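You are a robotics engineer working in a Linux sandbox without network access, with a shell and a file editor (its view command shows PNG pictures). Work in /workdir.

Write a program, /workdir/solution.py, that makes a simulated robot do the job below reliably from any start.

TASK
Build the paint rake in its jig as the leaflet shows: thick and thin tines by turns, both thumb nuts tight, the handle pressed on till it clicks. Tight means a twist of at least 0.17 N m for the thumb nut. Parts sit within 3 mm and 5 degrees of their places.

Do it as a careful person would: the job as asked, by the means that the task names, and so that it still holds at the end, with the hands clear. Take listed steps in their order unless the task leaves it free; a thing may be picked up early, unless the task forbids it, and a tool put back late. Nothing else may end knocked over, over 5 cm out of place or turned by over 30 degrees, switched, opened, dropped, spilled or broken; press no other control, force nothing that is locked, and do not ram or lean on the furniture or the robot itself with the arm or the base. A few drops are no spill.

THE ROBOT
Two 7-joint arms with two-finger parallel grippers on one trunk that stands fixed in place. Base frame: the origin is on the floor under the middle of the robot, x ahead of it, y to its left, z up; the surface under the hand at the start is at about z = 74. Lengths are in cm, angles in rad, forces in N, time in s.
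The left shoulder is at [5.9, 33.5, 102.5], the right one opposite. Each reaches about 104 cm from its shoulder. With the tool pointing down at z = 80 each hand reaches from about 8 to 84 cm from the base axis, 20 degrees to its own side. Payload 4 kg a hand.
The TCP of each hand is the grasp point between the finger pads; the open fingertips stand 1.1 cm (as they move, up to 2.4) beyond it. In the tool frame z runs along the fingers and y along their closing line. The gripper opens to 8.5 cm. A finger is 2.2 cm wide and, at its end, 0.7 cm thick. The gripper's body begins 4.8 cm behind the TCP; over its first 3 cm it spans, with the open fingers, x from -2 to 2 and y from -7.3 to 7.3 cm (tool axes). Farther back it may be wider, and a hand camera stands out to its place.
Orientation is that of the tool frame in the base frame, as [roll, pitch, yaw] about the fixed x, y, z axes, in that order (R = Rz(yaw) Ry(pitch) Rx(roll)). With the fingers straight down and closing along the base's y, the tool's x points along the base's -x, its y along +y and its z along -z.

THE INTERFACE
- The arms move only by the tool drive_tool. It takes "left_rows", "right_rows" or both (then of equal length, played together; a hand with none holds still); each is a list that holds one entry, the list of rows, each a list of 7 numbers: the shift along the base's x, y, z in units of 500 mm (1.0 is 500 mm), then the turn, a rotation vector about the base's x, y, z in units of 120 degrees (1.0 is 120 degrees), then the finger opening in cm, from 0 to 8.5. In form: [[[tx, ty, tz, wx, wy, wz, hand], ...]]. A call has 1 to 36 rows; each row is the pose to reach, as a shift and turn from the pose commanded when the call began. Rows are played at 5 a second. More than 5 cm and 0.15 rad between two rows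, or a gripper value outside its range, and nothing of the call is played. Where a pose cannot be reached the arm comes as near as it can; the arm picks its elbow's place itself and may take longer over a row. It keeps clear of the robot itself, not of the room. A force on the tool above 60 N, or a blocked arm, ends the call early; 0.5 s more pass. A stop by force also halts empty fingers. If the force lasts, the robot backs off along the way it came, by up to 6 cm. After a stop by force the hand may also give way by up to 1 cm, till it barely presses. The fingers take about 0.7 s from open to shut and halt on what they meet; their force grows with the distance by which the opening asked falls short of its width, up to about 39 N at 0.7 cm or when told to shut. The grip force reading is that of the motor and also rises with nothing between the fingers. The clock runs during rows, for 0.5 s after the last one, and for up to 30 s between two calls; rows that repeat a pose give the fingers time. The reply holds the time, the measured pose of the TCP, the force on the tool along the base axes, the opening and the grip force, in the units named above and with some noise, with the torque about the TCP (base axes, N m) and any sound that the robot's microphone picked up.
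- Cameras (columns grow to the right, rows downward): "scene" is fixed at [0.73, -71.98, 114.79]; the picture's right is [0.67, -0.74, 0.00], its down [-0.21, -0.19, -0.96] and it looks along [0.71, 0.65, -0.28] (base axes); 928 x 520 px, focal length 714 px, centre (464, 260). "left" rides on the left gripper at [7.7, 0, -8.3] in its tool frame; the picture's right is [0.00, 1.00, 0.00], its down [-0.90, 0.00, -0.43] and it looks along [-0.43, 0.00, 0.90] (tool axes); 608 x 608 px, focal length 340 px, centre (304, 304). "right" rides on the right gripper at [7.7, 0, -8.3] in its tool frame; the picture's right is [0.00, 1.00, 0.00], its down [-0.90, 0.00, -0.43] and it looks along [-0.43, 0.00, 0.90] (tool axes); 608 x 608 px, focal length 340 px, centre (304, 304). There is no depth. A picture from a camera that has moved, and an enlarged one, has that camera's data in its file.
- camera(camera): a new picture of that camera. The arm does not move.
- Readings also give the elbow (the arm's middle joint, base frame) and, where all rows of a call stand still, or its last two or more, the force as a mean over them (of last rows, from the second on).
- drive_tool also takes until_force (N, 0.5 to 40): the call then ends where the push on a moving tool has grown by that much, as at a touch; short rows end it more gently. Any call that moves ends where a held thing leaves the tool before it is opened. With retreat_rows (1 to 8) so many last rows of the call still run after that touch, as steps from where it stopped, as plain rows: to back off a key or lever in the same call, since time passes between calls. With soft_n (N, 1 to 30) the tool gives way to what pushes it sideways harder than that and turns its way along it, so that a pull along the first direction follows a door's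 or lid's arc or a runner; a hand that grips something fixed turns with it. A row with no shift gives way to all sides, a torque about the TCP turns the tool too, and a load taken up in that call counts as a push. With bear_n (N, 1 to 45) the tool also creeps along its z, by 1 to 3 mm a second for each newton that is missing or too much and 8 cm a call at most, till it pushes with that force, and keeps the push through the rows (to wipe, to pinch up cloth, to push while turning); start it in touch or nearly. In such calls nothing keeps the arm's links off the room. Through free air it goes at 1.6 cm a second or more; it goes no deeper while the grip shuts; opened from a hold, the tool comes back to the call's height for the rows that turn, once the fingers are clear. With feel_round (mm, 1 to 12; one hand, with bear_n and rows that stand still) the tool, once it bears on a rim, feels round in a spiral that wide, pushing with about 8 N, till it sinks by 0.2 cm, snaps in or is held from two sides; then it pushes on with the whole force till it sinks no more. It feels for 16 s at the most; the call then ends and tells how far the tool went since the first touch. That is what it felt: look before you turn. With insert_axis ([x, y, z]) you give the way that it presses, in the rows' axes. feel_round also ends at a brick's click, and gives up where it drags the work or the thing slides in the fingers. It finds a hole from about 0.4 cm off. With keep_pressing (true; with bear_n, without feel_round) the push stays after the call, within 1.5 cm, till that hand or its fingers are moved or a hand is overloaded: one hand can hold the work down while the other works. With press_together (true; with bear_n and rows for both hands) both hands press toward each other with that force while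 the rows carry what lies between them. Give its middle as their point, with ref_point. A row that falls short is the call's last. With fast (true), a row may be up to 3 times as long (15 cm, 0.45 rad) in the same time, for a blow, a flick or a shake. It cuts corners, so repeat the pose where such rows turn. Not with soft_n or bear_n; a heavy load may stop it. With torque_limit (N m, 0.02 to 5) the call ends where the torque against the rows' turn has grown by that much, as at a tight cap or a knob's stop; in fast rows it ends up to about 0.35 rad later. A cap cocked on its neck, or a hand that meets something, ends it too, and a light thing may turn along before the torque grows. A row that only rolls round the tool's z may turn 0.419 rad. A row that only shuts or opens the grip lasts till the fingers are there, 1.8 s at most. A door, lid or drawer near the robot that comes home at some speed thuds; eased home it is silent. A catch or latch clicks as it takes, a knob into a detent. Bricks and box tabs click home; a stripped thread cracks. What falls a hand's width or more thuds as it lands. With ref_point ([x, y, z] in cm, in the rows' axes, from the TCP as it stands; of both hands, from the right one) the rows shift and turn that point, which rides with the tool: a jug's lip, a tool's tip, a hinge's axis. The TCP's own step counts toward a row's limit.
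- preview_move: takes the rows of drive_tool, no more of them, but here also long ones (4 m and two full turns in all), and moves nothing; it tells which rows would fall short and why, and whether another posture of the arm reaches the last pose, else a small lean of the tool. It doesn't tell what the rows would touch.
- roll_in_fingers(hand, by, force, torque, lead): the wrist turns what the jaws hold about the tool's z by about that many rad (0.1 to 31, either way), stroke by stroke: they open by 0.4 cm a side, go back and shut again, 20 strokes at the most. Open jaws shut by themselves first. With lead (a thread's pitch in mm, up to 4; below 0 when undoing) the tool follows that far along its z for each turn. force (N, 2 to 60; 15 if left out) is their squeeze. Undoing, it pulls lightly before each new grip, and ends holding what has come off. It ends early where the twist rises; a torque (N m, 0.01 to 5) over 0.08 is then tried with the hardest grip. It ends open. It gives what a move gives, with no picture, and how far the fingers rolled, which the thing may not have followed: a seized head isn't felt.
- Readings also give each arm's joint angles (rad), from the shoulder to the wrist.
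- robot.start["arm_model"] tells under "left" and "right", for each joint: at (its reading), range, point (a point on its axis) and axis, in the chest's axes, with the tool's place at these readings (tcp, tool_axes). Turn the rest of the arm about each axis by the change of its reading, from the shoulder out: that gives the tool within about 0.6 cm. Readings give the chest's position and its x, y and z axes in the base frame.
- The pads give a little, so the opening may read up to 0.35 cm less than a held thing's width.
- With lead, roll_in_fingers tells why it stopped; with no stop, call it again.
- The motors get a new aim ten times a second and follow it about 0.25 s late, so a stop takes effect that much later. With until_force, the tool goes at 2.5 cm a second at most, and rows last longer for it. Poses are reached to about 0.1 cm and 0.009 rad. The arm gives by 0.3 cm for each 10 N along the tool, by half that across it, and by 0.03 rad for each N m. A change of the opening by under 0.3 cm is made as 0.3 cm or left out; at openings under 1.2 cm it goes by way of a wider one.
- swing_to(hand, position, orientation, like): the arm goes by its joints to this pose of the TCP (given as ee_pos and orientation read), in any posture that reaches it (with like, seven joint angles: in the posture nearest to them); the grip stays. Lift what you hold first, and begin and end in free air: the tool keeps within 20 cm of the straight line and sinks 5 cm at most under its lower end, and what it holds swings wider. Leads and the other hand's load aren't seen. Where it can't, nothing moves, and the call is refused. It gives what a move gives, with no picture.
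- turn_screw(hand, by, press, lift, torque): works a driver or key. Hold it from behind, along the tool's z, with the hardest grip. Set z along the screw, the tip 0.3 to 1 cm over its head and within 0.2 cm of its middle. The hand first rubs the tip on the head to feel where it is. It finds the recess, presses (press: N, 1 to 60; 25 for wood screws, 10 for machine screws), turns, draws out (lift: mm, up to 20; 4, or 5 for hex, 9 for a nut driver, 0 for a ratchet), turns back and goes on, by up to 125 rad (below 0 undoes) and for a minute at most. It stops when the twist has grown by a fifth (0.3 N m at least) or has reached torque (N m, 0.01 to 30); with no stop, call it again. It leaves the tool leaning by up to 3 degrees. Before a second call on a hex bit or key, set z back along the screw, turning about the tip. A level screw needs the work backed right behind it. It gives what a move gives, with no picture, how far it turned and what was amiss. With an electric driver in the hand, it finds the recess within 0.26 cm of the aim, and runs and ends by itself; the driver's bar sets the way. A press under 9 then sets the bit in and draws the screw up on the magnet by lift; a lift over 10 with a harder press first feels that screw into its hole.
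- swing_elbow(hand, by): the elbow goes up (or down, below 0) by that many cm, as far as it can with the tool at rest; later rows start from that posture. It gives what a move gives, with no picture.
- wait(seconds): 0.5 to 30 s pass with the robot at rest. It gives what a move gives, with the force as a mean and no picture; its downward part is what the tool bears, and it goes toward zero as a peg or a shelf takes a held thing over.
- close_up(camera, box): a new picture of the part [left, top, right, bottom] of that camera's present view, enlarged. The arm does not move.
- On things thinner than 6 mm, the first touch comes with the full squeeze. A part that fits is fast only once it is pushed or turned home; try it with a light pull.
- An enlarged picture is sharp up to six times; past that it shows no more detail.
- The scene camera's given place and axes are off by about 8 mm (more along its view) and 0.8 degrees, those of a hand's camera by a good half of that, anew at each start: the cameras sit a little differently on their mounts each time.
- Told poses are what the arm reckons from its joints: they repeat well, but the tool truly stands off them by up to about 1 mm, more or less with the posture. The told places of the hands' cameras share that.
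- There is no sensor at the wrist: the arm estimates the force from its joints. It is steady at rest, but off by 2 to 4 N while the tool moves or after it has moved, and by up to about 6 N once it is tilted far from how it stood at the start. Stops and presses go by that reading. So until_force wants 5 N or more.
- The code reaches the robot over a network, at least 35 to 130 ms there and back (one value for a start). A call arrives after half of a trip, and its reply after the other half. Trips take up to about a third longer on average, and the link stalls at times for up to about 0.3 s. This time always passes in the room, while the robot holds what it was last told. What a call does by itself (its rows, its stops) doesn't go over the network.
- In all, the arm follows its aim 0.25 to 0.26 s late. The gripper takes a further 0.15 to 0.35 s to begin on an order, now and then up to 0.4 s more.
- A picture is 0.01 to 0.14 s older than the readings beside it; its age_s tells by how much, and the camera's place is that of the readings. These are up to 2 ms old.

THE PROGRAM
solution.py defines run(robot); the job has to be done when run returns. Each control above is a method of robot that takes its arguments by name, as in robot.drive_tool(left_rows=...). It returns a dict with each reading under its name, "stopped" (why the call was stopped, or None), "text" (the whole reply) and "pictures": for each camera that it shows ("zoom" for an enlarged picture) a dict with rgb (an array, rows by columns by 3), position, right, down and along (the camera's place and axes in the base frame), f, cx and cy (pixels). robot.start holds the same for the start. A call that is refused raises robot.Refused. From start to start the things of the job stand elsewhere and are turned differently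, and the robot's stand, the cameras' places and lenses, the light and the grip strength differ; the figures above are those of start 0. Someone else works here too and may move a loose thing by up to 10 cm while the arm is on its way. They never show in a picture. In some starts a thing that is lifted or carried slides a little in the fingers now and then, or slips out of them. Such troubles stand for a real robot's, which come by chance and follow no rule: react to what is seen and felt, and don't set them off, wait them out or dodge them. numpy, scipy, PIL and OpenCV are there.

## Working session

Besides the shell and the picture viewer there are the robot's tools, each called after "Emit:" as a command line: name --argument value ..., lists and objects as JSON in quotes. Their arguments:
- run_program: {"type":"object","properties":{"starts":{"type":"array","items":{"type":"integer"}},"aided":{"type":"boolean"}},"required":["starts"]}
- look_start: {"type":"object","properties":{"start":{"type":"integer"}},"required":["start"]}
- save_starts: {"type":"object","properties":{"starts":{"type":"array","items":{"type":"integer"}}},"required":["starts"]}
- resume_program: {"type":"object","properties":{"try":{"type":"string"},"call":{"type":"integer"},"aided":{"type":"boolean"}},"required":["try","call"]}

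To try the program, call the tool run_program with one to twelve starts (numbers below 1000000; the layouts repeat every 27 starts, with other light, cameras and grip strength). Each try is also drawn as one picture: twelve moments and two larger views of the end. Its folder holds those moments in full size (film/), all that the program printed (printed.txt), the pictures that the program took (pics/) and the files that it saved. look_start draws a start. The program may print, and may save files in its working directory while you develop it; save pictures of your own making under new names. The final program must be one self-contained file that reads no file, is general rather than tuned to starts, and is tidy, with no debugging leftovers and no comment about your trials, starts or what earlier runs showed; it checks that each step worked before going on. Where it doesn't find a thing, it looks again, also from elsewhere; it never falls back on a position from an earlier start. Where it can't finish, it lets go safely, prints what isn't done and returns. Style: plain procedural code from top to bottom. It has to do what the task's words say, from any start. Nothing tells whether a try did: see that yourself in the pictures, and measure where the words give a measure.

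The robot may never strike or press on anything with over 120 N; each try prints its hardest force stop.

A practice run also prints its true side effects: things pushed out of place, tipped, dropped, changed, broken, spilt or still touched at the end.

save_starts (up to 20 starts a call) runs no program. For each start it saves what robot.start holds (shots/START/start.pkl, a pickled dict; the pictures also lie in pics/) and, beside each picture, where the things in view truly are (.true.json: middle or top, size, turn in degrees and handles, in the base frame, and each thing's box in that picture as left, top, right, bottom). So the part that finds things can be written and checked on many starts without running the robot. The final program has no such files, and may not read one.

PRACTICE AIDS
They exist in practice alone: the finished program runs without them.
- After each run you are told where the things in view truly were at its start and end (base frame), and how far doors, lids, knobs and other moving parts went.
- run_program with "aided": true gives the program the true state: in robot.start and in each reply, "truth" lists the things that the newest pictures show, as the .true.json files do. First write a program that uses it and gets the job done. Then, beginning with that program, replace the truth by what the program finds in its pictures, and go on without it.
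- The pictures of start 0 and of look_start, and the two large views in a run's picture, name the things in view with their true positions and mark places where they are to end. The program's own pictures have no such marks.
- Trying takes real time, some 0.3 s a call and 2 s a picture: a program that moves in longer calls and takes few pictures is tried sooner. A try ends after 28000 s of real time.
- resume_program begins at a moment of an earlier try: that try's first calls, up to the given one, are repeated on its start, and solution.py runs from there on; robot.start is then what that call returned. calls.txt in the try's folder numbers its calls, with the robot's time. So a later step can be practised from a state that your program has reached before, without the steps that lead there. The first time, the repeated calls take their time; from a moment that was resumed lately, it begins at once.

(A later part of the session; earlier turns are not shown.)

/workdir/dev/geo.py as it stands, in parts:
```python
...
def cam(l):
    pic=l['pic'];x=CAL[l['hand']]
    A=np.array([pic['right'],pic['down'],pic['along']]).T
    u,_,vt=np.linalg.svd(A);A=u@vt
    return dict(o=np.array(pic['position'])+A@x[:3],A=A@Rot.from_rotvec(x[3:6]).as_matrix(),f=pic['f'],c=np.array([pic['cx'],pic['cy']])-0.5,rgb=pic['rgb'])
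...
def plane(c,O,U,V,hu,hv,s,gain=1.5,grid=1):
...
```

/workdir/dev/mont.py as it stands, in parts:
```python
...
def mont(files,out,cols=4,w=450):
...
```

View /workdir/dev/m.png

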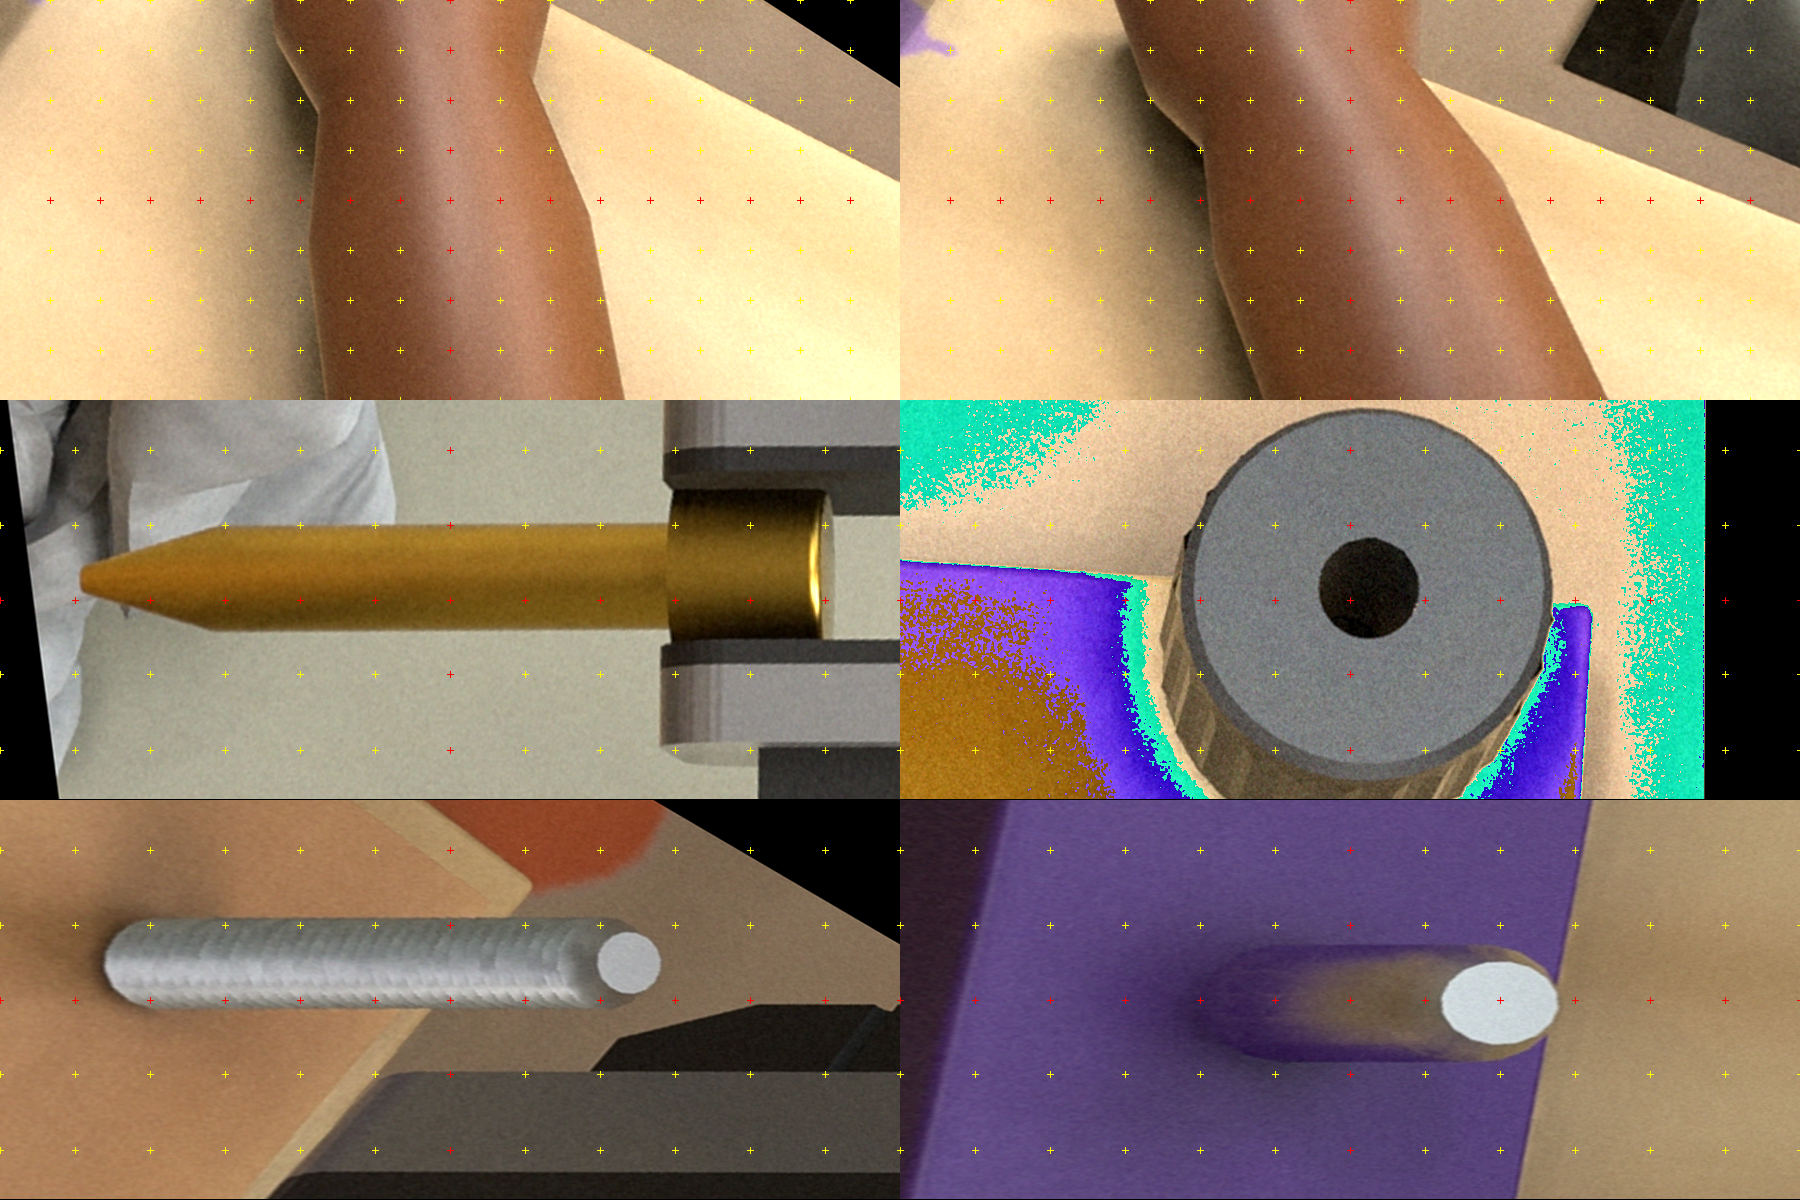

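```bash
cd /workdir; ls; ls src dev runs; wc -l src/*
```

```text
dev
pics
runs
shots
solution.py
src
start0
dev:
cal1.py
cal2.py
col.py
g1.py
g2.py
geo.py
list.py
list.txt
list2.py
m.png
mont.py
r0.png
r1.png
r2.png
t1.py
x0.py
x1.py

runs:
003_start0
004_start0
005_start0
006_start0
007_start0
008_start0
009_start16
009_start17
009_start19
009_start2
009_start22
009_start23
009_start5
009_start6

src:
00_head.py
10_motion.py
20_camera.py
25_survey.py
    9 src/00_head.py
  190 src/10_motion.py
  183 src/20_camera.py
   24 src/25_survey.py
  406 total
```

```bash
cd /workdir; cat src/00_head.py src/10_motion.py
```

```text
"""Build the paint rake in its jig: spine, thick tines, thin tines, clamp bar, thumb nuts, handle."""

import cv2
import numpy as np
from scipy import ndimage
from scipy.optimize import least_squares
from scipy.spatial.transform import Rotation


# ---------------------------------------------------------------- small helpers

UP = np.array([0.0, 0.0, 1.0])
HANDS = ("left", "right")
SIDE = {"left": 1, "right": -1}
OTHER = {"left": "right", "right": "left"}


class Trouble(Exception):
    """A step could not be finished."""


def unit(v):
    v = np.asarray(v, float)
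    return v / np.linalg.norm(v, axis=-1, keepdims=True)


def flat(v):
    return np.array([v[0], v[1], 0.0])


def at_height(p, z):
    return np.array([p[0], p[1], z])


def heading(angle):
    return np.array([np.cos(angle), np.sin(angle), 0.0])


def bearing(v):
    return np.arctan2(v[1], v[0])


def wrap(angle):
    return (angle + np.pi) % (2 * np.pi) - np.pi


def turn(vector):
    return Rotation.from_rotvec(vector).as_matrix()


def turn_between(r_from, r_to):
    return Rotation.from_matrix(r_to @ r_from.T).as_rotvec()


def swing(a, b):
    """The shortest turn that takes the unit vector a to b, as a rotation vector."""
    axis = np.cross(a, b)
    size = np.linalg.norm(axis)
    return axis / size * np.arctan2(size, np.dot(a, b)) if size > 1e-9 else np.zeros(3)


def frame(x, z):
    """Right-handed axes with the given z and with x as near to the given one as may be."""
    z = unit(z)
    y = unit(np.cross(z, x))
    return np.column_stack([np.cross(y, z), y, z])


def pointing(yaw, z=-UP):
    """Tool axes: straight down with the camera's side toward yaw, then leant to point along z."""
    return turn(swing(-UP, unit(z))) @ frame(heading(yaw), -UP)


def leaning(toward, angle):
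    """The direction that leans from straight down toward a bearing."""
    return heading(toward) * np.sin(angle) - UP * np.cos(angle)


# ---------------------------------------------------------------- the arms

WRIST_LENGTH = 31.0     # from the TCP back to the wrist's middle
ARM_REACH = 72.0        # from the shoulder to the wrist, with a margin
TWIST_LIMIT = 2.85      # of the last joint, with a margin

robot = None
now = {}                # the newest readings
asked = {}              # the opening that each hand was last told
shoulder = {}


def call(control, **arguments):
    reply = getattr(robot, control)(**arguments)
    now.update({k: v for k, v in reply.items() if k != "pictures"})
    return reply


def tool(hand):
    return np.array(now[hand + "_ee_pos"], float), Rotation.from_euler("xyz", now[hand + "_orientation"]).as_matrix()


def opening(hand):
    return now[hand + "_opening"]


def force(hand):
    return np.array(now[hand + "_ft_force"], float)


def fingertips(gap):
    """How far the fingertips stand beyond the TCP at this opening."""
    return np.interp(gap, [0, 1.2, 2.5, 4, 6, 7.5, 8.5], [2.4, 2.39, 2.33, 2.17, 1.83, 1.43, 1.1])


def stretch(hand, p, r):
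    return np.linalg.norm(p - WRIST_LENGTH * r[:, 2] - shoulder[hand])


def twist(hand, p, r):
    """The tool's roll, counted from the posture in which the last joint is at mid-range."""
    arm = p - WRIST_LENGTH * r[:, 2] - shoulder[hand]
    across = np.cross(UP, arm)
    neutral = frame(np.cross(r[:, 2], across), r[:, 2])
    return np.arctan2(-r[:, 0] @ neutral[:, 1], r[:, 0] @ neutral[:, 0])


def reachable(hand, p, r):
    return stretch(hand, p, r) < ARM_REACH and abs(twist(hand, p, r)) < TWIST_LIMIT


def row(shift, rotation, gap):
    return [*(np.asarray(shift) / 50), *(np.asarray(rotation) / np.radians(120)), float(gap)]


def drive(hand, shift=(0, 0, 0), rotation=(0, 0, 0), step=3.0, rest=0, **options):
    """One straight move from the pose last commanded, in rows of at most step cm."""
    shift, rotation = np.array(shift, float), np.array(rotation, float)
    n = min(int(max(np.linalg.norm(shift) / step, np.linalg.norm(rotation) / 0.12)) + 1, 36 - rest)
    rows = [row(shift * k, rotation * k, asked[hand]) for k in np.minimum(np.arange(1, n + rest + 1) / n, 1)]
    return call("drive_tool", **{hand + "_rows": [rows]}, **options)


def set_fingers(hand, gap):
    asked[hand] = gap
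    drive(hand)
    for _ in range(4):
        before = opening(hand)
        if abs(before - gap) < 0.2:
            break
        drive(hand)
        if abs(opening(hand) - before) < 0.05:
            break
    return opening(hand)


def path_to(hand, p, r, step):
    """Poses on a straight line to (p, r), rolling the way that keeps the last joint in range."""
    p0, r0 = tool(hand)
    joint = -SIDE[hand] * now[hand + "_joint angles"][6]
    start = joint + wrap(twist(hand, p0, r0) - joint)
    lean = swing(r0[:, 2], r[:, 2])
    roll = -turn_between(turn(lean) @ r0, r) @ r[:, 2]
    if np.linalg.norm(lean) > 0.05 or abs(roll) > 0.3:
        angle = start
        for k in np.linspace(0, 1, 21)[1:]:
            rk = turn(lean * k) @ r0 @ turn(-UP * roll * k)
            angle += wrap(twist(hand, p0 + (p - p0) * k, rk) - angle)
        roll -= 2 * np.pi * np.round(angle / (2 * np.pi))
    n = int(max(np.linalg.norm(p - p0) / step, (np.linalg.norm(lean) + abs(roll)) / 0.14)) + 1
    return [(p0 + (p - p0) * k, turn(lean * k) @ r0 @ turn(-UP * roll * k)) for k in np.arange(1, n + 1) / n]


def go(hand, p, r=None, gap=None, step=4.0):
    """Move the tool straight to a pose; tells whether it got there."""
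    p = np.asarray(p, float)
    r = tool(hand)[1] if r is None else r
    if gap is not None:
        asked[hand] = gap
    poses = [tool(hand)] + path_to(hand, p, r, step)
    for first in range(0, len(poses) - 1, 20):
        p0, r0 = poses[first]
        rows = [row(pk - p0, turn_between(r0, rk), asked[hand]) for pk, rk in poses[first + 1:first + 21]]
        if call("drive_tool", **{hand + "_rows": [rows]})["stopped"]:
            return False
    p1, r1 = tool(hand)
    return np.linalg.norm(p1 - p) < 0.6 and np.linalg.norm(turn_between(r1, r)) < 0.05


def settle(hand, p, r, points=((0, 0, 0),), within=0.05, tries=8):
    """Nudge the tool till the given points of its frame are where the pose (p, r) has them."""
    points = np.array(points, float)
    for k in range(tries + 1):
        p1, r1 = tool(hand)
        miss = np.linalg.norm(((p1 - p) + points @ (r1 - r).T) * [1, 1, 0.4], axis=1).max()
        if miss < within * (1 + 0.08 * k) or k == tries:
            return miss
        rotation = turn_between(r1, r)
        middle = points.mean(axis=0)
        gain = 1.0 if miss > 0.2 else 0.7
        drive(hand, gain * (p + r @ middle - p1 - turn(rotation) @ r1 @ middle), gain * rotation)
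```

```bash
cd /workdir; cat src/20_camera.py src/25_survey.py dev/t1.py dev/mont.py dev/list2.py
```

```text
# ---------------------------------------------------------------- the hand cameras

CAMERA_PLACE = np.array([7.7, 0.0, -8.3])       # in the tool frame
PICTURE = 608
mount = {hand: np.zeros(6) for hand in HANDS}   # shift and turn of each camera from where it is said to be
table = {"z": 74.0}
table_tint = {}                                 # the table's colour as each camera sees it


def gripper_boxes(gap):
    """The gripper's shape in the tool frame, as rows of [low corner, high corner]."""
    tip, half = fingertips(gap), gap / 2
    finger = [((-1.1, half, tip - 3.8), (1.1, half + 0.75, tip)),
              ((-1.1, half + 0.7, tip - 3.8), (1.1, half + 1.5, tip - 0.9)),
              ((-1.4, half, tip - 6.5), (1.4, half + 3.1, tip - 3.3)),
              ((-2.0, half + 0.3, -9.0), (2.0, 6.4 + gap / 9, tip - 5.6))]
    mirrored = [((lo[0], -hi[1], lo[2]), (hi[0], -lo[1], hi[2])) for lo, hi in finger]
    body = [((-2.0, -4.5, -9.0), (2.0, 4.5, -4.8)), ((-3.8, -4.5, -15.0), (3.8, 4.5, -7.0))]
    return np.array(finger + mirrored + body)


def aim_view(view, offset):
    """Set a view's place and axes from the told ones and the camera's offset on its mount."""
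    view["at"] = view["told_at"] + view["told_axes"] @ offset[:3]
    view["axes"] = view["told_axes"] @ turn(offset[3:])
    return view


def as_view(hand, picture):
    u, _, vt = np.linalg.svd(np.column_stack([picture["right"], picture["down"], picture["along"]]))
    view = {"hand": hand, "told_at": np.array(picture["position"], float), "told_axes": u @ vt, "f": picture["f"],
            "middle": np.array([picture["cx"], picture["cy"]]) - 0.5, "rgb": picture["rgb"],
            "tool": tool(hand), "gap": opening(hand), "blurred": {}}
    return aim_view(view, mount[hand])


def picture(hand):
    return as_view(hand, call("camera", camera=hand)["pictures"][hand])


def enlarged(hand, points, margin=1.0):
    """A picture of the part of the view that holds these points."""
    p, r = tool(hand)
    axes = r @ np.array([[0, 1, 0], [-0.903, 0, -0.43], [-0.43, 0, 0.903]]).T
    view = aim_view({"told_at": p + r @ CAMERA_PLACE, "told_axes": axes, "f": 340.0, "middle": PICTURE / 2}, mount[hand])
    points = np.atleast_2d(points)
    depth = np.maximum(depth_of(view, points), 3)
    uv = np.clip(project(view, points), 0, PICTURE)
    half = int(max(np.ptp(uv, axis=0).max() / 2 + margin * view["f"] / depth.min(), PICTURE / 12 + 1))
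    if half > 0.42 * PICTURE:
        return picture(hand)
    u, v = np.clip((uv.min(axis=0) + uv.max(axis=0)) / 2, half, PICTURE - half).astype(int).tolist()
    return as_view(hand, call("close_up", camera=hand, box=[u - half, v - half, u + half, v + half])["pictures"]["zoom"])


def depth_of(view, points):
    return (points - view["at"]) @ view["axes"][:, 2]


def project(view, points):
    q = (points - view["at"]) @ view["axes"]
    return q[..., :2] / np.maximum(q[..., 2:], 0.5) * view["f"] + view["middle"]


def rays(view, uv):
    flat_uv = (uv - view["middle"]) / view["f"]
    return unit(np.concatenate([flat_uv, np.ones_like(flat_uv[..., :1])], axis=-1) @ view["axes"].T)


def in_sight(view, points, margin=0.1):
    """Which points lie inside the picture and are not hidden by the gripper."""
    uv = project(view, points)
    seen = (depth_of(view, points) > 3) & (uv > 3).all(axis=-1) & (uv < PICTURE - 4).all(axis=-1)
    p, r = view["tool"]
    eye = (view["at"] - p) @ r
    line = ((points - view["at"]) @ r).astype(np.float32) + 1e-6
    for low, high in gripper_boxes(view["gap"]):
        a, b = (low - margin - eye) / line, (high + margin - eye) / line
        enter, leave = np.minimum(a, b).max(axis=-1), np.maximum(a, b).min(axis=-1)
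        seen &= (enter > leave) | (enter > 1) | (leave < 0)
    return seen


def blurred(view, sigma):
    sigma = round(sigma, 1)
    if sigma not in view["blurred"]:
        view["blurred"][sigma] = cv2.GaussianBlur(view["rgb"].astype(np.float32), (0, 0), sigma)
    return view["blurred"][sigma]


def sample(view, uv, sigma=0.7):
    uv = uv.astype(np.float32)
    return cv2.remap(blurred(view, sigma), uv[..., 0], uv[..., 1], cv2.INTER_LINEAR, borderMode=cv2.BORDER_REPLICATE)


def level_grid(middle, half, step):
    ticks = np.arange(-half, half + 1) * step
    x, y = np.meshgrid(ticks, ticks)
    return np.dstack([x, y, np.zeros_like(x)]) + middle


def viewpoint(hand, target, distance, yaw, z=-UP, slant=0.25):
    """A tool pose that has the target at that distance from the camera, slant rad off the tool's axis."""
    sight = np.array([-np.sin(slant), 0, np.cos(slant)])
    outward = bearing(target - shoulder[hand])
    for lean in np.arange(0, 0.9, 0.05):
        r = turn(swing(-UP, leaning(outward, lean))) @ pointing(yaw, z)
        p = target - r @ (CAMERA_PLACE + distance * sight)
        if stretch(hand, p, r) < ARM_REACH - 3:
            break
    return p, r


def match_patch(view, template, point, reach, least):
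    """Where in the view a level patch round the point looks like the template, or None."""
    step = 0.07
    area = sample(view, project(view, level_grid(point, len(template) // 2 + reach, step)))
    score = cv2.matchTemplate(area, template, cv2.TM_CCOEFF_NORMED)
    v, u = np.unravel_index(score.argmax(), score.shape)
    if score[v, u] < least or min(u, v) == 0 or max(u, v) == 2 * reach:
        return None
    q = score[v - 1:v + 2, u - 1:u + 2].astype(float)
    slope = np.array([q[1, 2] - q[1, 0], q[2, 1] - q[0, 1]]) / 2
    mixed = (q[2, 2] + q[0, 0] - q[0, 2] - q[2, 0]) / 4
    curve = np.array([[q[1, 2] + q[1, 0] - 2 * q[1, 1], mixed], [mixed, q[2, 1] + q[0, 1] - 2 * q[1, 1]]])
    if np.linalg.eigvalsh(curve)[1] > -0.003:
        return None
    shift = np.array([u, v]) - reach - np.linalg.solve(curve, slope)
    return project(view, point + np.append(shift * step, 0))


def landmarks(views, middle):
    """Corners and spots near table height, each with the view that shows it."""
    grid = level_grid(middle, 300, 0.1)
    marks = []
    for view in views[::2]:
        grey = cv2.GaussianBlur(sample(view, project(view, grid)).mean(axis=2), (0, 0), 1.2)
        mask = cv2.erode(in_sight(view, grid).astype(np.uint8), np.ones((21, 21)))
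        corners = cv2.goodFeaturesToTrack(grey, 70, 0.01, 12, mask=mask, blockSize=9)
        for u, v in [] if corners is None else corners[:, 0].astype(int):
            if all(np.linalg.norm(grid[v, u] - point) > 1 for point, _ in marks):
                marks.append((grid[v, u], view))
    return marks


def calibrate(hand, views, middle):
    """Find how the camera sits on its mount from landmarks seen in several views; gives the landmarks."""
    marks = landmarks(views, middle)
    offset = mount[hand].copy()
    for reach, least in ((22, 0.85), (6, 0.93), (3, 0.95)):
        uv, weight = np.zeros((len(marks), len(views), 2)), np.zeros((len(marks), len(views)))
        seen = [in_sight(view, np.array([point for point, _ in marks]), 0.4) for view in views]
        for i, (point, source) in enumerate(marks):
            template = sample(source, project(source, level_grid(point, 11, 0.07)))
            for k, view in enumerate(views):
                found = match_patch(view, template, point, reach, least) if seen[k][i] else None
                if found is not None:
                    uv[i, k], weight[i, k] = found, 1
        good = weight.sum(axis=1) >= 3
        if good.sum() < 10:
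            return None
        uv, weight, marks = uv[good], weight[good], [mark for mark, keep in zip(marks, good) if keep]

        def misses(trial):
            eyes = np.array([aim_view(view, trial)["at"] for view in views])
            lines = np.stack([rays(view, uv[:, k]) for k, view in enumerate(views)], axis=1)
            across = (np.eye(3) - lines[..., :, None] * lines[..., None, :]) * weight[..., None, None]
            points = np.linalg.solve(across.sum(axis=1), (across @ eyes[..., None]).sum(axis=1))[..., 0]
            return np.cross(points[:, None] - eyes, lines), points

        for scale in (0.2, 0.05, 0.03):
            offset = least_squares(lambda trial: misses(trial)[0][weight > 0].ravel(), offset, loss="cauchy",
                                   f_scale=scale, x_scale=[1, 1, 1, 0.02, 0.02, 0.02]).x
            miss, points = misses(offset)
            miss = np.linalg.norm(miss, axis=2)
            weight = (weight > 0) / (1 + (miss / (3 * scale)) ** 2)
        marks = [(point, source) for point, (_, source) in zip(points, marks)]
    if np.median(miss[weight > 0]) > 0.05:
        return None
    mount[hand] = offset
    return points


# ---------------------------------------------------------------- first look round

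def park(hand):
    p = tool(hand)[0]
    if p[2] < 96:
        go(hand, at_height(p, 98))
    go(hand, [38, 40 * SIDE[hand], 102], pointing(-SIDE[hand] * np.pi / 2))


def tour(hand):
    """Pictures of this hand's half of the table from many sides; y and bearings are those of the right hand."""
    stops = [(62, -30, 36, 140, 0, 0), (52, -14, 30, 90, 0, 0), (58, -4, 38, 60, 60, 20), (68, -26, 38, 0, 0, 22),
             (56, -22, 28, -60, 0, 0), (58, -16, 32, -110, 30, 20), (60, -34, 34, -30, -70, 24),
             (48, -12, 30, 20, 170, 14), (64, -22, 34, 110, -30, 24)]
    mirror = -SIDE[hand]
    views = []
    for x, y, distance, yaw, toward, lean in stops:
        yaw, toward, lean = np.radians([yaw * mirror, toward * mirror, lean])
        target = np.array([x, y * mirror, table["z"]])
        go(hand, *viewpoint(hand, target, distance, yaw, leaning(toward, lean), 0.15), gap=8.5)
        views.append(picture(hand))
    return views

import pickle
LOG=[]
def snap(h,box=None):
    r=call('camera',camera=h) if box is None else call('close_up',camera=h,box=box)
    pic=list(r['pictures'].values())[0]
    LOG.append(dict(hand=h,pic=dict(pic),pose=tool(h) if h!='scene' else None,q=now.get(h+'_joint angles')))
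def zoom(h,P,half):
    p,R=tool(h); o=p+R@[7.7,0,-8.3]; A=R@np.array([[0,1,0],[-.903,0,-.43],[-.43,0,.903]]).T
    q=(np.array(P)-o)@A; uv=q[:2]/q[2]*340+304; r=min(max(half/q[2]*340,50),303)
    uv=np.clip(uv,r,608-r)
    return snap(h,[int(uv[0]-r),int(uv[1]-r),int(uv[0]+r),int(uv[1]+r)])
def st(h,tag=''):
    p,r=tool(h)
    extra=[l for l in now['text'].split('\n') if not l.startswith(('left_','right_','chest','t:')) and 'joints allow' not in l]
    print(tag,h,p,now[h+'_orientation'],'F',now[h+'_ft_force'],'M',now[h+'_moment'],'op',opening(h),'tw %.2f'%twist(h,p,r),now[h+'_joint angles'][6],now['t'],extra)
def begin(bot):
    global robot
    robot=bot
    now.update({k:v for k,v in bot.start.items() if k!='pictures'})
    for h in HANDS:
        asked[h]=8.5 if opening(h)>8.3 else (0 if now[h+'_finger_force']>10 else opening(h))
        shoulder[h]=np.array([5.9,33.5*SIDE[h],102.5])
import sys,glob
from PIL import Image, ImageDraw
def mont(files,out,cols=4,w=450):
    ims=[Image.open(f).convert('RGB') if isinstance(f,str) else f for f in files]
    hs=max(int(i.height*w/i.width) for i in ims)
    rows=(len(ims)+cols-1)//cols
    M=Image.new('RGB',(cols*w,rows*hs))
    for k,i in enumerate(ims):
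        i=i.resize((w,int(i.height*w/i.width)),Image.LANCZOS)
        if isinstance(files[k],str): ImageDraw.Draw(i).text((3,3),files[k].split('/')[-1],fill=(255,255,0))
        M.paste(i,((k%cols)*w,(k//cols)*hs))
    M.save(out)
if __name__=='__main__':
    mont(sys.argv[3:],'/workdir/dev/m.png',int(sys.argv[1]),int(sys.argv[2]))
import json,pickle
for s in range(27):
    T=json.load(open(f'shots/{s}/pics/000_scene.true.json'))['things']
    o=f'{s:2d} '
    n=0
    for t in T:
        nm=t['name']
        if 'tine' in nm: n+=1;continue
        c=t['centre']
        sh={'rake jig':'J','rake spine':'S','clamp bar':'C','thumb nut':'N','rake handle':'H'}.get(nm)
        if nm=='parts board': sh='B' if t['size'][2]<2 else 'R'
        if sh is None: o+=' +'+nm[:12];continue
        o+=f" {sh}({c[0]:.0f},{c[1]:.0f} y{t['yaw']:.0f}"+(f" T{t['tilt']}" if t['tilt'] not in (0,91) else '')+(f" z{c[2]}" if sh=='H' and c[2]!=76.3 else '')+')'
    print(o,n)
```

View /workdir/start0/pics/000_scene.png

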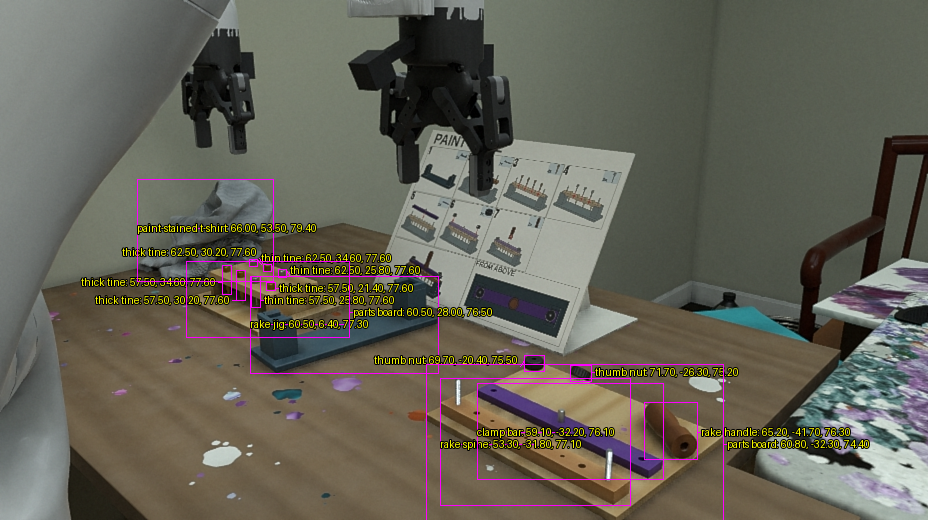

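```bash
cd /workdir; python3 dev/list2.py; cat shots/0/pics/000_scene.true.json | head -c 3500; cat dev/g2.py dev/geo.py
```

```text
 0  J(60,6 y173) S(53,-32 y-93) C(59,-32 y-93) N(70,-20 y-20) N(72,-26 y-156 T37) H(65,-42 y52) R(60,28 y-90) B(61,-32 y-93) +paint-staine 7
 1  J(56,-1 y17) S(55,-23 y102) C(61,-27 y-86) N(66,-14 y169) N(72,-25 y132) H(72,-36 y-33) R(60,33 y-90) B(63,-27 y-86) 7
 2  J(60,4 y-56) S(82,-37 y-88 T109) C(64,-37 y86) N(76,-13 y70) N(77,-20 y-64 T40) H(70,-37 y-132) R(66,33 y-90) B(66,-26 y-90) 5
 3  J(64,14 y143) S(59,-22 y-89) C(66,-21 y-95) N(72,-9 y9) N(71,-17 y-99) H(81,-30 y147 z75.4) B(67,-21 y-95) R(66,38 y-90) 7
 4  J(64,-6 y146) S(58,-39 y80) C(65,-31 y-90) N(72,-22 y-90) N(76,-27 y-174) H(71,-38 y37) B(66,-31 y-90) R(66,28 y-90) 7
 5  J(58,6 y-3) S(48,-34 y83 T109) C(61,-30 y-94) N(70,-18 y15) N(68,-27 y-58) H(72,-38 y-2 T78 z76.1) R(60,28 y-90) B(63,-30 y-94) +paint-staine 7
 6  J(66,2 y-2) S(60,-33 y-79 T13) C(72,-44 y-87) N(75,-26 y156) N(82,-34 y-38 T41) H(82,-42 y48 T100 z75.9) R(70,23 y-90) B(71,-37 y-88) 7
 7  J(56,3 y57) S(50,-24 y105 T10) C(60,-26 y-90) N(69,-16 y-27) N(67,-26 y-80) H(72,-31 y28 T78 z76.2) R(60,33 y-90) B(62,-26 y-90) +paint-staine 7
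 8  J(59,0 y59) S(62,-34 y-84) C(68,-33 y-84) N(77,-25 y105) N(75,-30 y-84) H(75,-36 y-98) R(66,28 y-90) B(69,-33 y-84) +paint-staine 7
 9  J(54,-1 y25) S(51,-34 y104) C(59,-26 y-94) N(72,-21 y109 T42) N(65,-24 y-171) H(64,-46 y87 z75.4) B(61,-26 y-94) R(60,33 y-90) 7
10  J(63,12 y-141) S(59,-20 y84) C(66,-22 y-87) N(76,-13 y31) N(72,-20 y-128) H(73,-33 y-52 T89 z76.2) B(68,-22 y-87) R(66,38 y-90) +paint-staine 7
11  J(54,10 y-9) S(56,-36 y99) C(62,-25 y-87) N(68,-12 y139) N(66,-18 y108) H(68,-29 y-81) R(60,33 y-90) B(63,-25 y-87) +paint-staine 7
12  J(61,6 y176) S(61,-34 y-84) C(68,-30 y-78) N(73,-19 y-64 T33) N(77,-26 y144) H(76,-41 y-93) R(66,28 y-90) B(68,-33 y-84) 7
13  J(60,10 y-95) S(60,-19 y-92) C(66,-19 y-92) N(77,-8 y-138) N(74,-18 y-92) H(78,-38 y93 z75.4) B(68,-19 y-92) R(66,38 y-90) 7
14  J(56,6 y-73) S(54,-26 y-90) C(60,-26 y-90) N(71,-18 y36) N(64,-23 y-46) H(65,-35 y176) B(62,-26 y-90) R(60,33 y-90) 7
15  J(65,5 y-147) S(59,-21 y-90) C(65,-21 y-90) N(77,-8 y132 T40) N(70,-14 y1) H(77,-31 y-29 T79 z76.1) R(66,38 y-90) B(66,-21 y-90) 7
16  J(63,-8 y159) S(64,-35 y-81) C(70,-34 y-81) N(82,-17 y-179) N(77,-28 y-66) H(77,-38 y-33) R(70,28 y-90) B(71,-33 y-81) 7
17  J(59,1 y-19) S(54,-26 y-89) C(60,-26 y-89) N(64,-18 y39) N(67,-24 y-89) H(72,-50 y-67 z75.4) B(61,-26 y-89) R(60,33 y-90) 7
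18  J(60,0 y-57) S(54,-31 y-90) C(60,-31 y-90) N(66,-18 y-127) N(70,-28 y167) H(65,-35 y-46 z76.2) R(60,28 y-90) B(62,-31 y-90) 7
19  J(66,13 y-3) S(61,-16 y-91) C(67,-16 y-91) N(76,-8 y-178) N(72,-17 y-129) H(72,-24 y85 z76.2) R(66,38 y-90) B(69,-16 y-91) +paint-staine 7
20  J(64,-8 y14) S(58,-42 y-61) C(65,-38 y-79) N(75,-30 y58) N(76,-35 y94) H(76,-42 y135) R(66,23 y-90) B(66,-38 y-79) +paint-staine 7
21  J(60,3 y-167) S(58,-18 y-80) C(65,-21 y-91) N(75,-11 y86) N(78,-21 y-60 T38) H(71,-27 y-144) B(67,-21 y-91) R(66,38 y-90) 7
22  J(62,7 y162) S(58,-33 y-90) C(64,-33 y-90) N(74,-19 y-70 T37) N(72,-31 y-90) H(77,-34 y52 T100 z75.9) R(66,28 y-90) 7
23  J(62,-4 y169) S(52,-38 y-87 T90) C(66,-27 y93) N(72,-18 y0 T41) N(74,-29 y33) H(72,-34 y33) R(66,28 y-90) B(66,-31 y-90) +leaflet 7
24  J(53,1 y28) S(54,-30 y-99) C(59,-31 y-99) N(71,-19 y96 T41) N(70,-29 y145) H(70,-37 y8 T78 z76.2) R(60,28 y-90) +paint-staine B(61,-31 y-99) 7
25  J(65,-3 y147) S(61,-33 y-84) C(67,-34 y87) N(75,-20 y-174) N(74,-30 y-84) H(74,-34 y144) B(68,-32 y-84) R(66,28 y-90) 7
26  J(60,9 y179) S(59,-29 y-90) C(65,-29 y-90) N(74,-17 y-45) N(77,-26 y114 T37) H(73,-36 y-173) B(66,-29 y-90) R(66,28 y-90) 7
{"time_s": 0.0, "things": [{"name": "rake jig", "centre": [60.5, 6.4, 77.3], "size": [27.0, 8.0, 6.6], "yaw": 173.0, "tilt": 0, "foot_top_z": [74.0, 80.6], "box": [250, 276, 438, 373]}, {"name": "rake spine", "centre": [53.3, -31.8, 77.1], "size": [23.6, 2.6, 4.5], "yaw": -93.0, "tilt": 0, "foot_top_z": [74.9, 79.4], "box": [440, 378, 630, 505]}, {"name": "thick tine", "centre": [57.5, 21.4, 77.6], "size": [1.2, 1.2, 5.0], "yaw": -90.0, "tilt": 0, "foot_top_z": [75.1, 80.1], "box": [266, 282, 275, 290]}, {"name": "thin tine", "centre": [62.5, 34.6, 77.6], "size": [1.2, 1.2, 5.0], "yaw": -90.0, "tilt":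 0, "foot_top_z": [75.1, 80.1], "box": [249, 259, 257, 266]}, {"name": "thick tine", "centre": [57.5, 34.6, 77.6], "size": [1.2, 1.2, 5.0], "yaw": -90.0, "tilt": 0, "foot_top_z": [75.1, 80.1], "box": [222, 265, 231, 294]}, {"name": "thin tine", "centre": [62.5, 25.8, 77.6], "size": [1.2, 1.2, 5.0], "yaw": -90.0, "tilt": 0, "foot_top_z": [75.1, 80.1], "box": [278, 269, 286, 277]}, {"name": "thick tine", "centre": [62.5, 30.2, 77.6], "size": [1.2, 1.2, 5.0], "yaw": -90.0, "tilt": 0, "foot_top_z": [75.1, 80.1], "box": [263, 264, 271, 271]}, {"name": "thin tine", "centre": [57.5, 25.8, 77.6], "size": [1.2, 1.2, 5.0], "yaw": -90.0, "tilt": 0, "foot_top_z": [75.1, 80.1], "box": [251, 276, 260, 307]}, {"name": "thick tine", "centre": [57.5, 30.2, 77.6], "size": [1.2, 1.2, 5.0], "yaw": -90.0, "tilt": 0, "foot_top_z": [75.1, 80.1], "box": [236, 270, 245, 300]}, {"name": "clamp bar", "centre": [59.1, -32.2, 76.1], "size": [23.6, 2.6, 2.4], "yaw": -93.0, "tilt": 0, "foot_top_z": [74.9, 77.3], "box": [477, 383, 663, 479]}, {"name": "thumb nut", "centre": [69.7, -20.4, 75.5], "size": [2.5, 2.4, 1.2], "yaw": -20.0, "tilt": 0, "foot_top_z": [74.9, 76.1], "box": [524, 355, 544, 371]}, {"name": "thumb nut", "centre": [71.7, -26.3, 75.2], "size": [2.5, 2.4, 1.2], "yaw": -156.0, "tilt": 37, "foot_top_z": [73.8, 76.7], "box": [570, 365, 591, 381]}, {"name": "rake handle", "centre": [65.2, -41.7, 76.3], "size": [2.8, 2.8, 7.8], "yaw": 52.0, "tilt": 91, "foot_top_z": [74.8, 77.7], "box": [644, 402, 697, 459]}, {"name": "parts board", "centre": [60.5, 28.0, 76.5], "size": [22.0, 17.0, 5.1], "yaw": -90.0, "tilt": 0, "foot_top_z": [74.0, 79.1], "box": [186, 261, 349, 337]}, {"name": "parts board", "centre": [60.8, -32.3, 74.4], "size": [26.0, 20.0, 0.9], "yaw": -93.0, "tilt": 0, "foot_top_z": [74.0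, 74.9], "box": [426, 364, 723, 520]}, {"name": "paint-stained t-shirt", "centre": [66.0, 53.5, 79.4], "corners": [[76.4, 63.2, 75.1], [54.4, 62.9, 74.9], [54.4, 51.0, 74.9], [74.1, 46.2, 84.4]], "top_z": 91.0, "own_corners": [[68.1, 62.9, 74.2], [67.7, 59.2, 74.1], [58.2, 63.3, 76.1], [64.4, 63.0, 74.2]], "lies_open": 0.12, "neck": [66.2, 48.6, 83.9], "box": [137, 179, 273, 281]}]}import sys;sys.path.insert(0,'dev')
from geo import *
from mont import mont
L=pickle.load(open('runs/005_start0/log.pkl','rb'));C=[cam(l) for l in L]
ims=[]
def axial(c,O,ax,hu,hv,s,gain=1.8,grid=0.5):
    O=np.array(O);ax=np.array(ax,float);v=np.cross(ax,O-c['o']);v/=np.linalg.norm(v)
    return plane(c,O,ax,v,hu,hv,s,gain,grid)
a=np.radians(52-90);ax=np.array([np.cos(a),np.sin(a),-0.017])
ims.append(axial(C[18],[65.2,-41.7,76.27],ax,4.5,2,100));ims.append(axial(C[22],[65.2,-41.7,76.27],ax,4.5,2,100))
L2=pickle.load(open('runs/006_start0/log.pkl','rb'))
print(L2[5]['pose'][0],L2[3]['pose'])
ims.append(axial(cam(L2[5]),[52.05,0,96.0],[0,0,1],3,1.33,150,1.5))
ims.append(plane(C[16],[69.7,-20.4,76.1],[1,0,0],[0,-1,0],3,1.33,150,3,.5))
ims.append(axial(C[11],[53.75,-21.6,78],[0,0,1],3,1.33,150,1.3))
ims.append(axial(C[3],[59.1,-32.1,76.5],[0,0,1],3,1.33,150,1.3))
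mont(ims,'dev/m.png',2,900)
import numpy as np, cv2, pickle, sys
from scipy.spatial.transform import Rotation as Rot
from PIL import Image
CAL={'right':np.array([-0.1544,0.354,0.3127,-0.0017,-0.0088,-0.0044]),'left':np.array([-0.045,0.09,0.356,-0.0008,-0.006,0.0005])}
def cam(l):
    pic=l['pic'];x=CAL[l['hand']]
    A=np.array([pic['right'],pic['down'],pic['along']]).T
    u,_,vt=np.linalg.svd(A);A=u@vt
    return dict(o=np.array(pic['position'])+A@x[:3],A=A@Rot.from_rotvec(x[3:6]).as_matrix(),f=pic['f'],c=np.array([pic['cx'],pic['cy']])-0.5,rgb=pic['rgb'])
def proj(c,P):
    q=(np.asarray(P)-c['o'])@c['A']; return q[...,:2]/q[...,2:]*c['f']+c['c']
def ray(c,uv):
    d=c['A']@np.r_[(np.array(uv)-c['c'])/c['f'],1]; return d/np.linalg.norm(d)
def tri(obs):
    M=0;b=0
    for c,uv in obs:
        d=ray(c,uv);m=np.eye(3)-np.outer(d,d);M=M+m;b=b+m@c['o']
    return np.linalg.solve(M,b)
def plane(c,O,U,V,hu,hv,s,gain=1.5,grid=1):
    a=np.arange(-hu*s,hu*s)/s;b=np.arange(-hv*s,hv*s)/s
    P=np.array(O)+a[None,:,None]*np.array(U)+b[:,None,None]*np.array(V)
    uv=proj(c,P).astype(np.float32)
    im=np.clip(cv2.remap(c['rgb'],uv[...,0],uv[...,1],cv2.INTER_CUBIC)*gain,0,255).astype(np.uint8)
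    for i in np.arange(-int(hu),int(hu)+.1,grid):
        for j in np.arange(-int(hv),int(hv)+.1,grid):
            cv2.drawMarker(im,(int(round((i+hu)*s)),int(round((j+hv)*s))),(255,0,0) if i==0 or j==0 else (255,255,0),cv2.MARKER_CROSS,7)
    return Image.fromarray(im)
```

```bash
cd /workdir; cat > dev/g3.py <<'E'
import sys;sys.path.insert(0,'dev')
from geo import *
from mont import mont
L=pickle.load(open('runs/005_start0/log.pkl','rb'));C=[cam(l) for l in L]
ims=[]
def axial(c,O,ax,hu,hv,s,gain=1.8,grid=0.5):
    O=np.array(O);ax=np.array(ax,float);v=np.cross(ax,O-c['o']);v/=np.linalg.norm(v)
    return plane(c,O,ax,v,hu,hv,s,gain,grid)
a=np.radians(52);ax=np.array([np.cos(a),np.sin(a),-0.017])
for k in (18,22): ims.append(axial(C[k],[65.2,-41.7,76.27],ax,4.5,2,100))
for k in (18,22): ims.append(Image.fromarray(np.clip(C[k]['rgb']*1.6,0,255).astype(np.uint8)).crop((0,170,608,440)))
mont(ims,'dev/m.png',2,900)
E
python3 dev/g3.py
```

```text
(no output)
```

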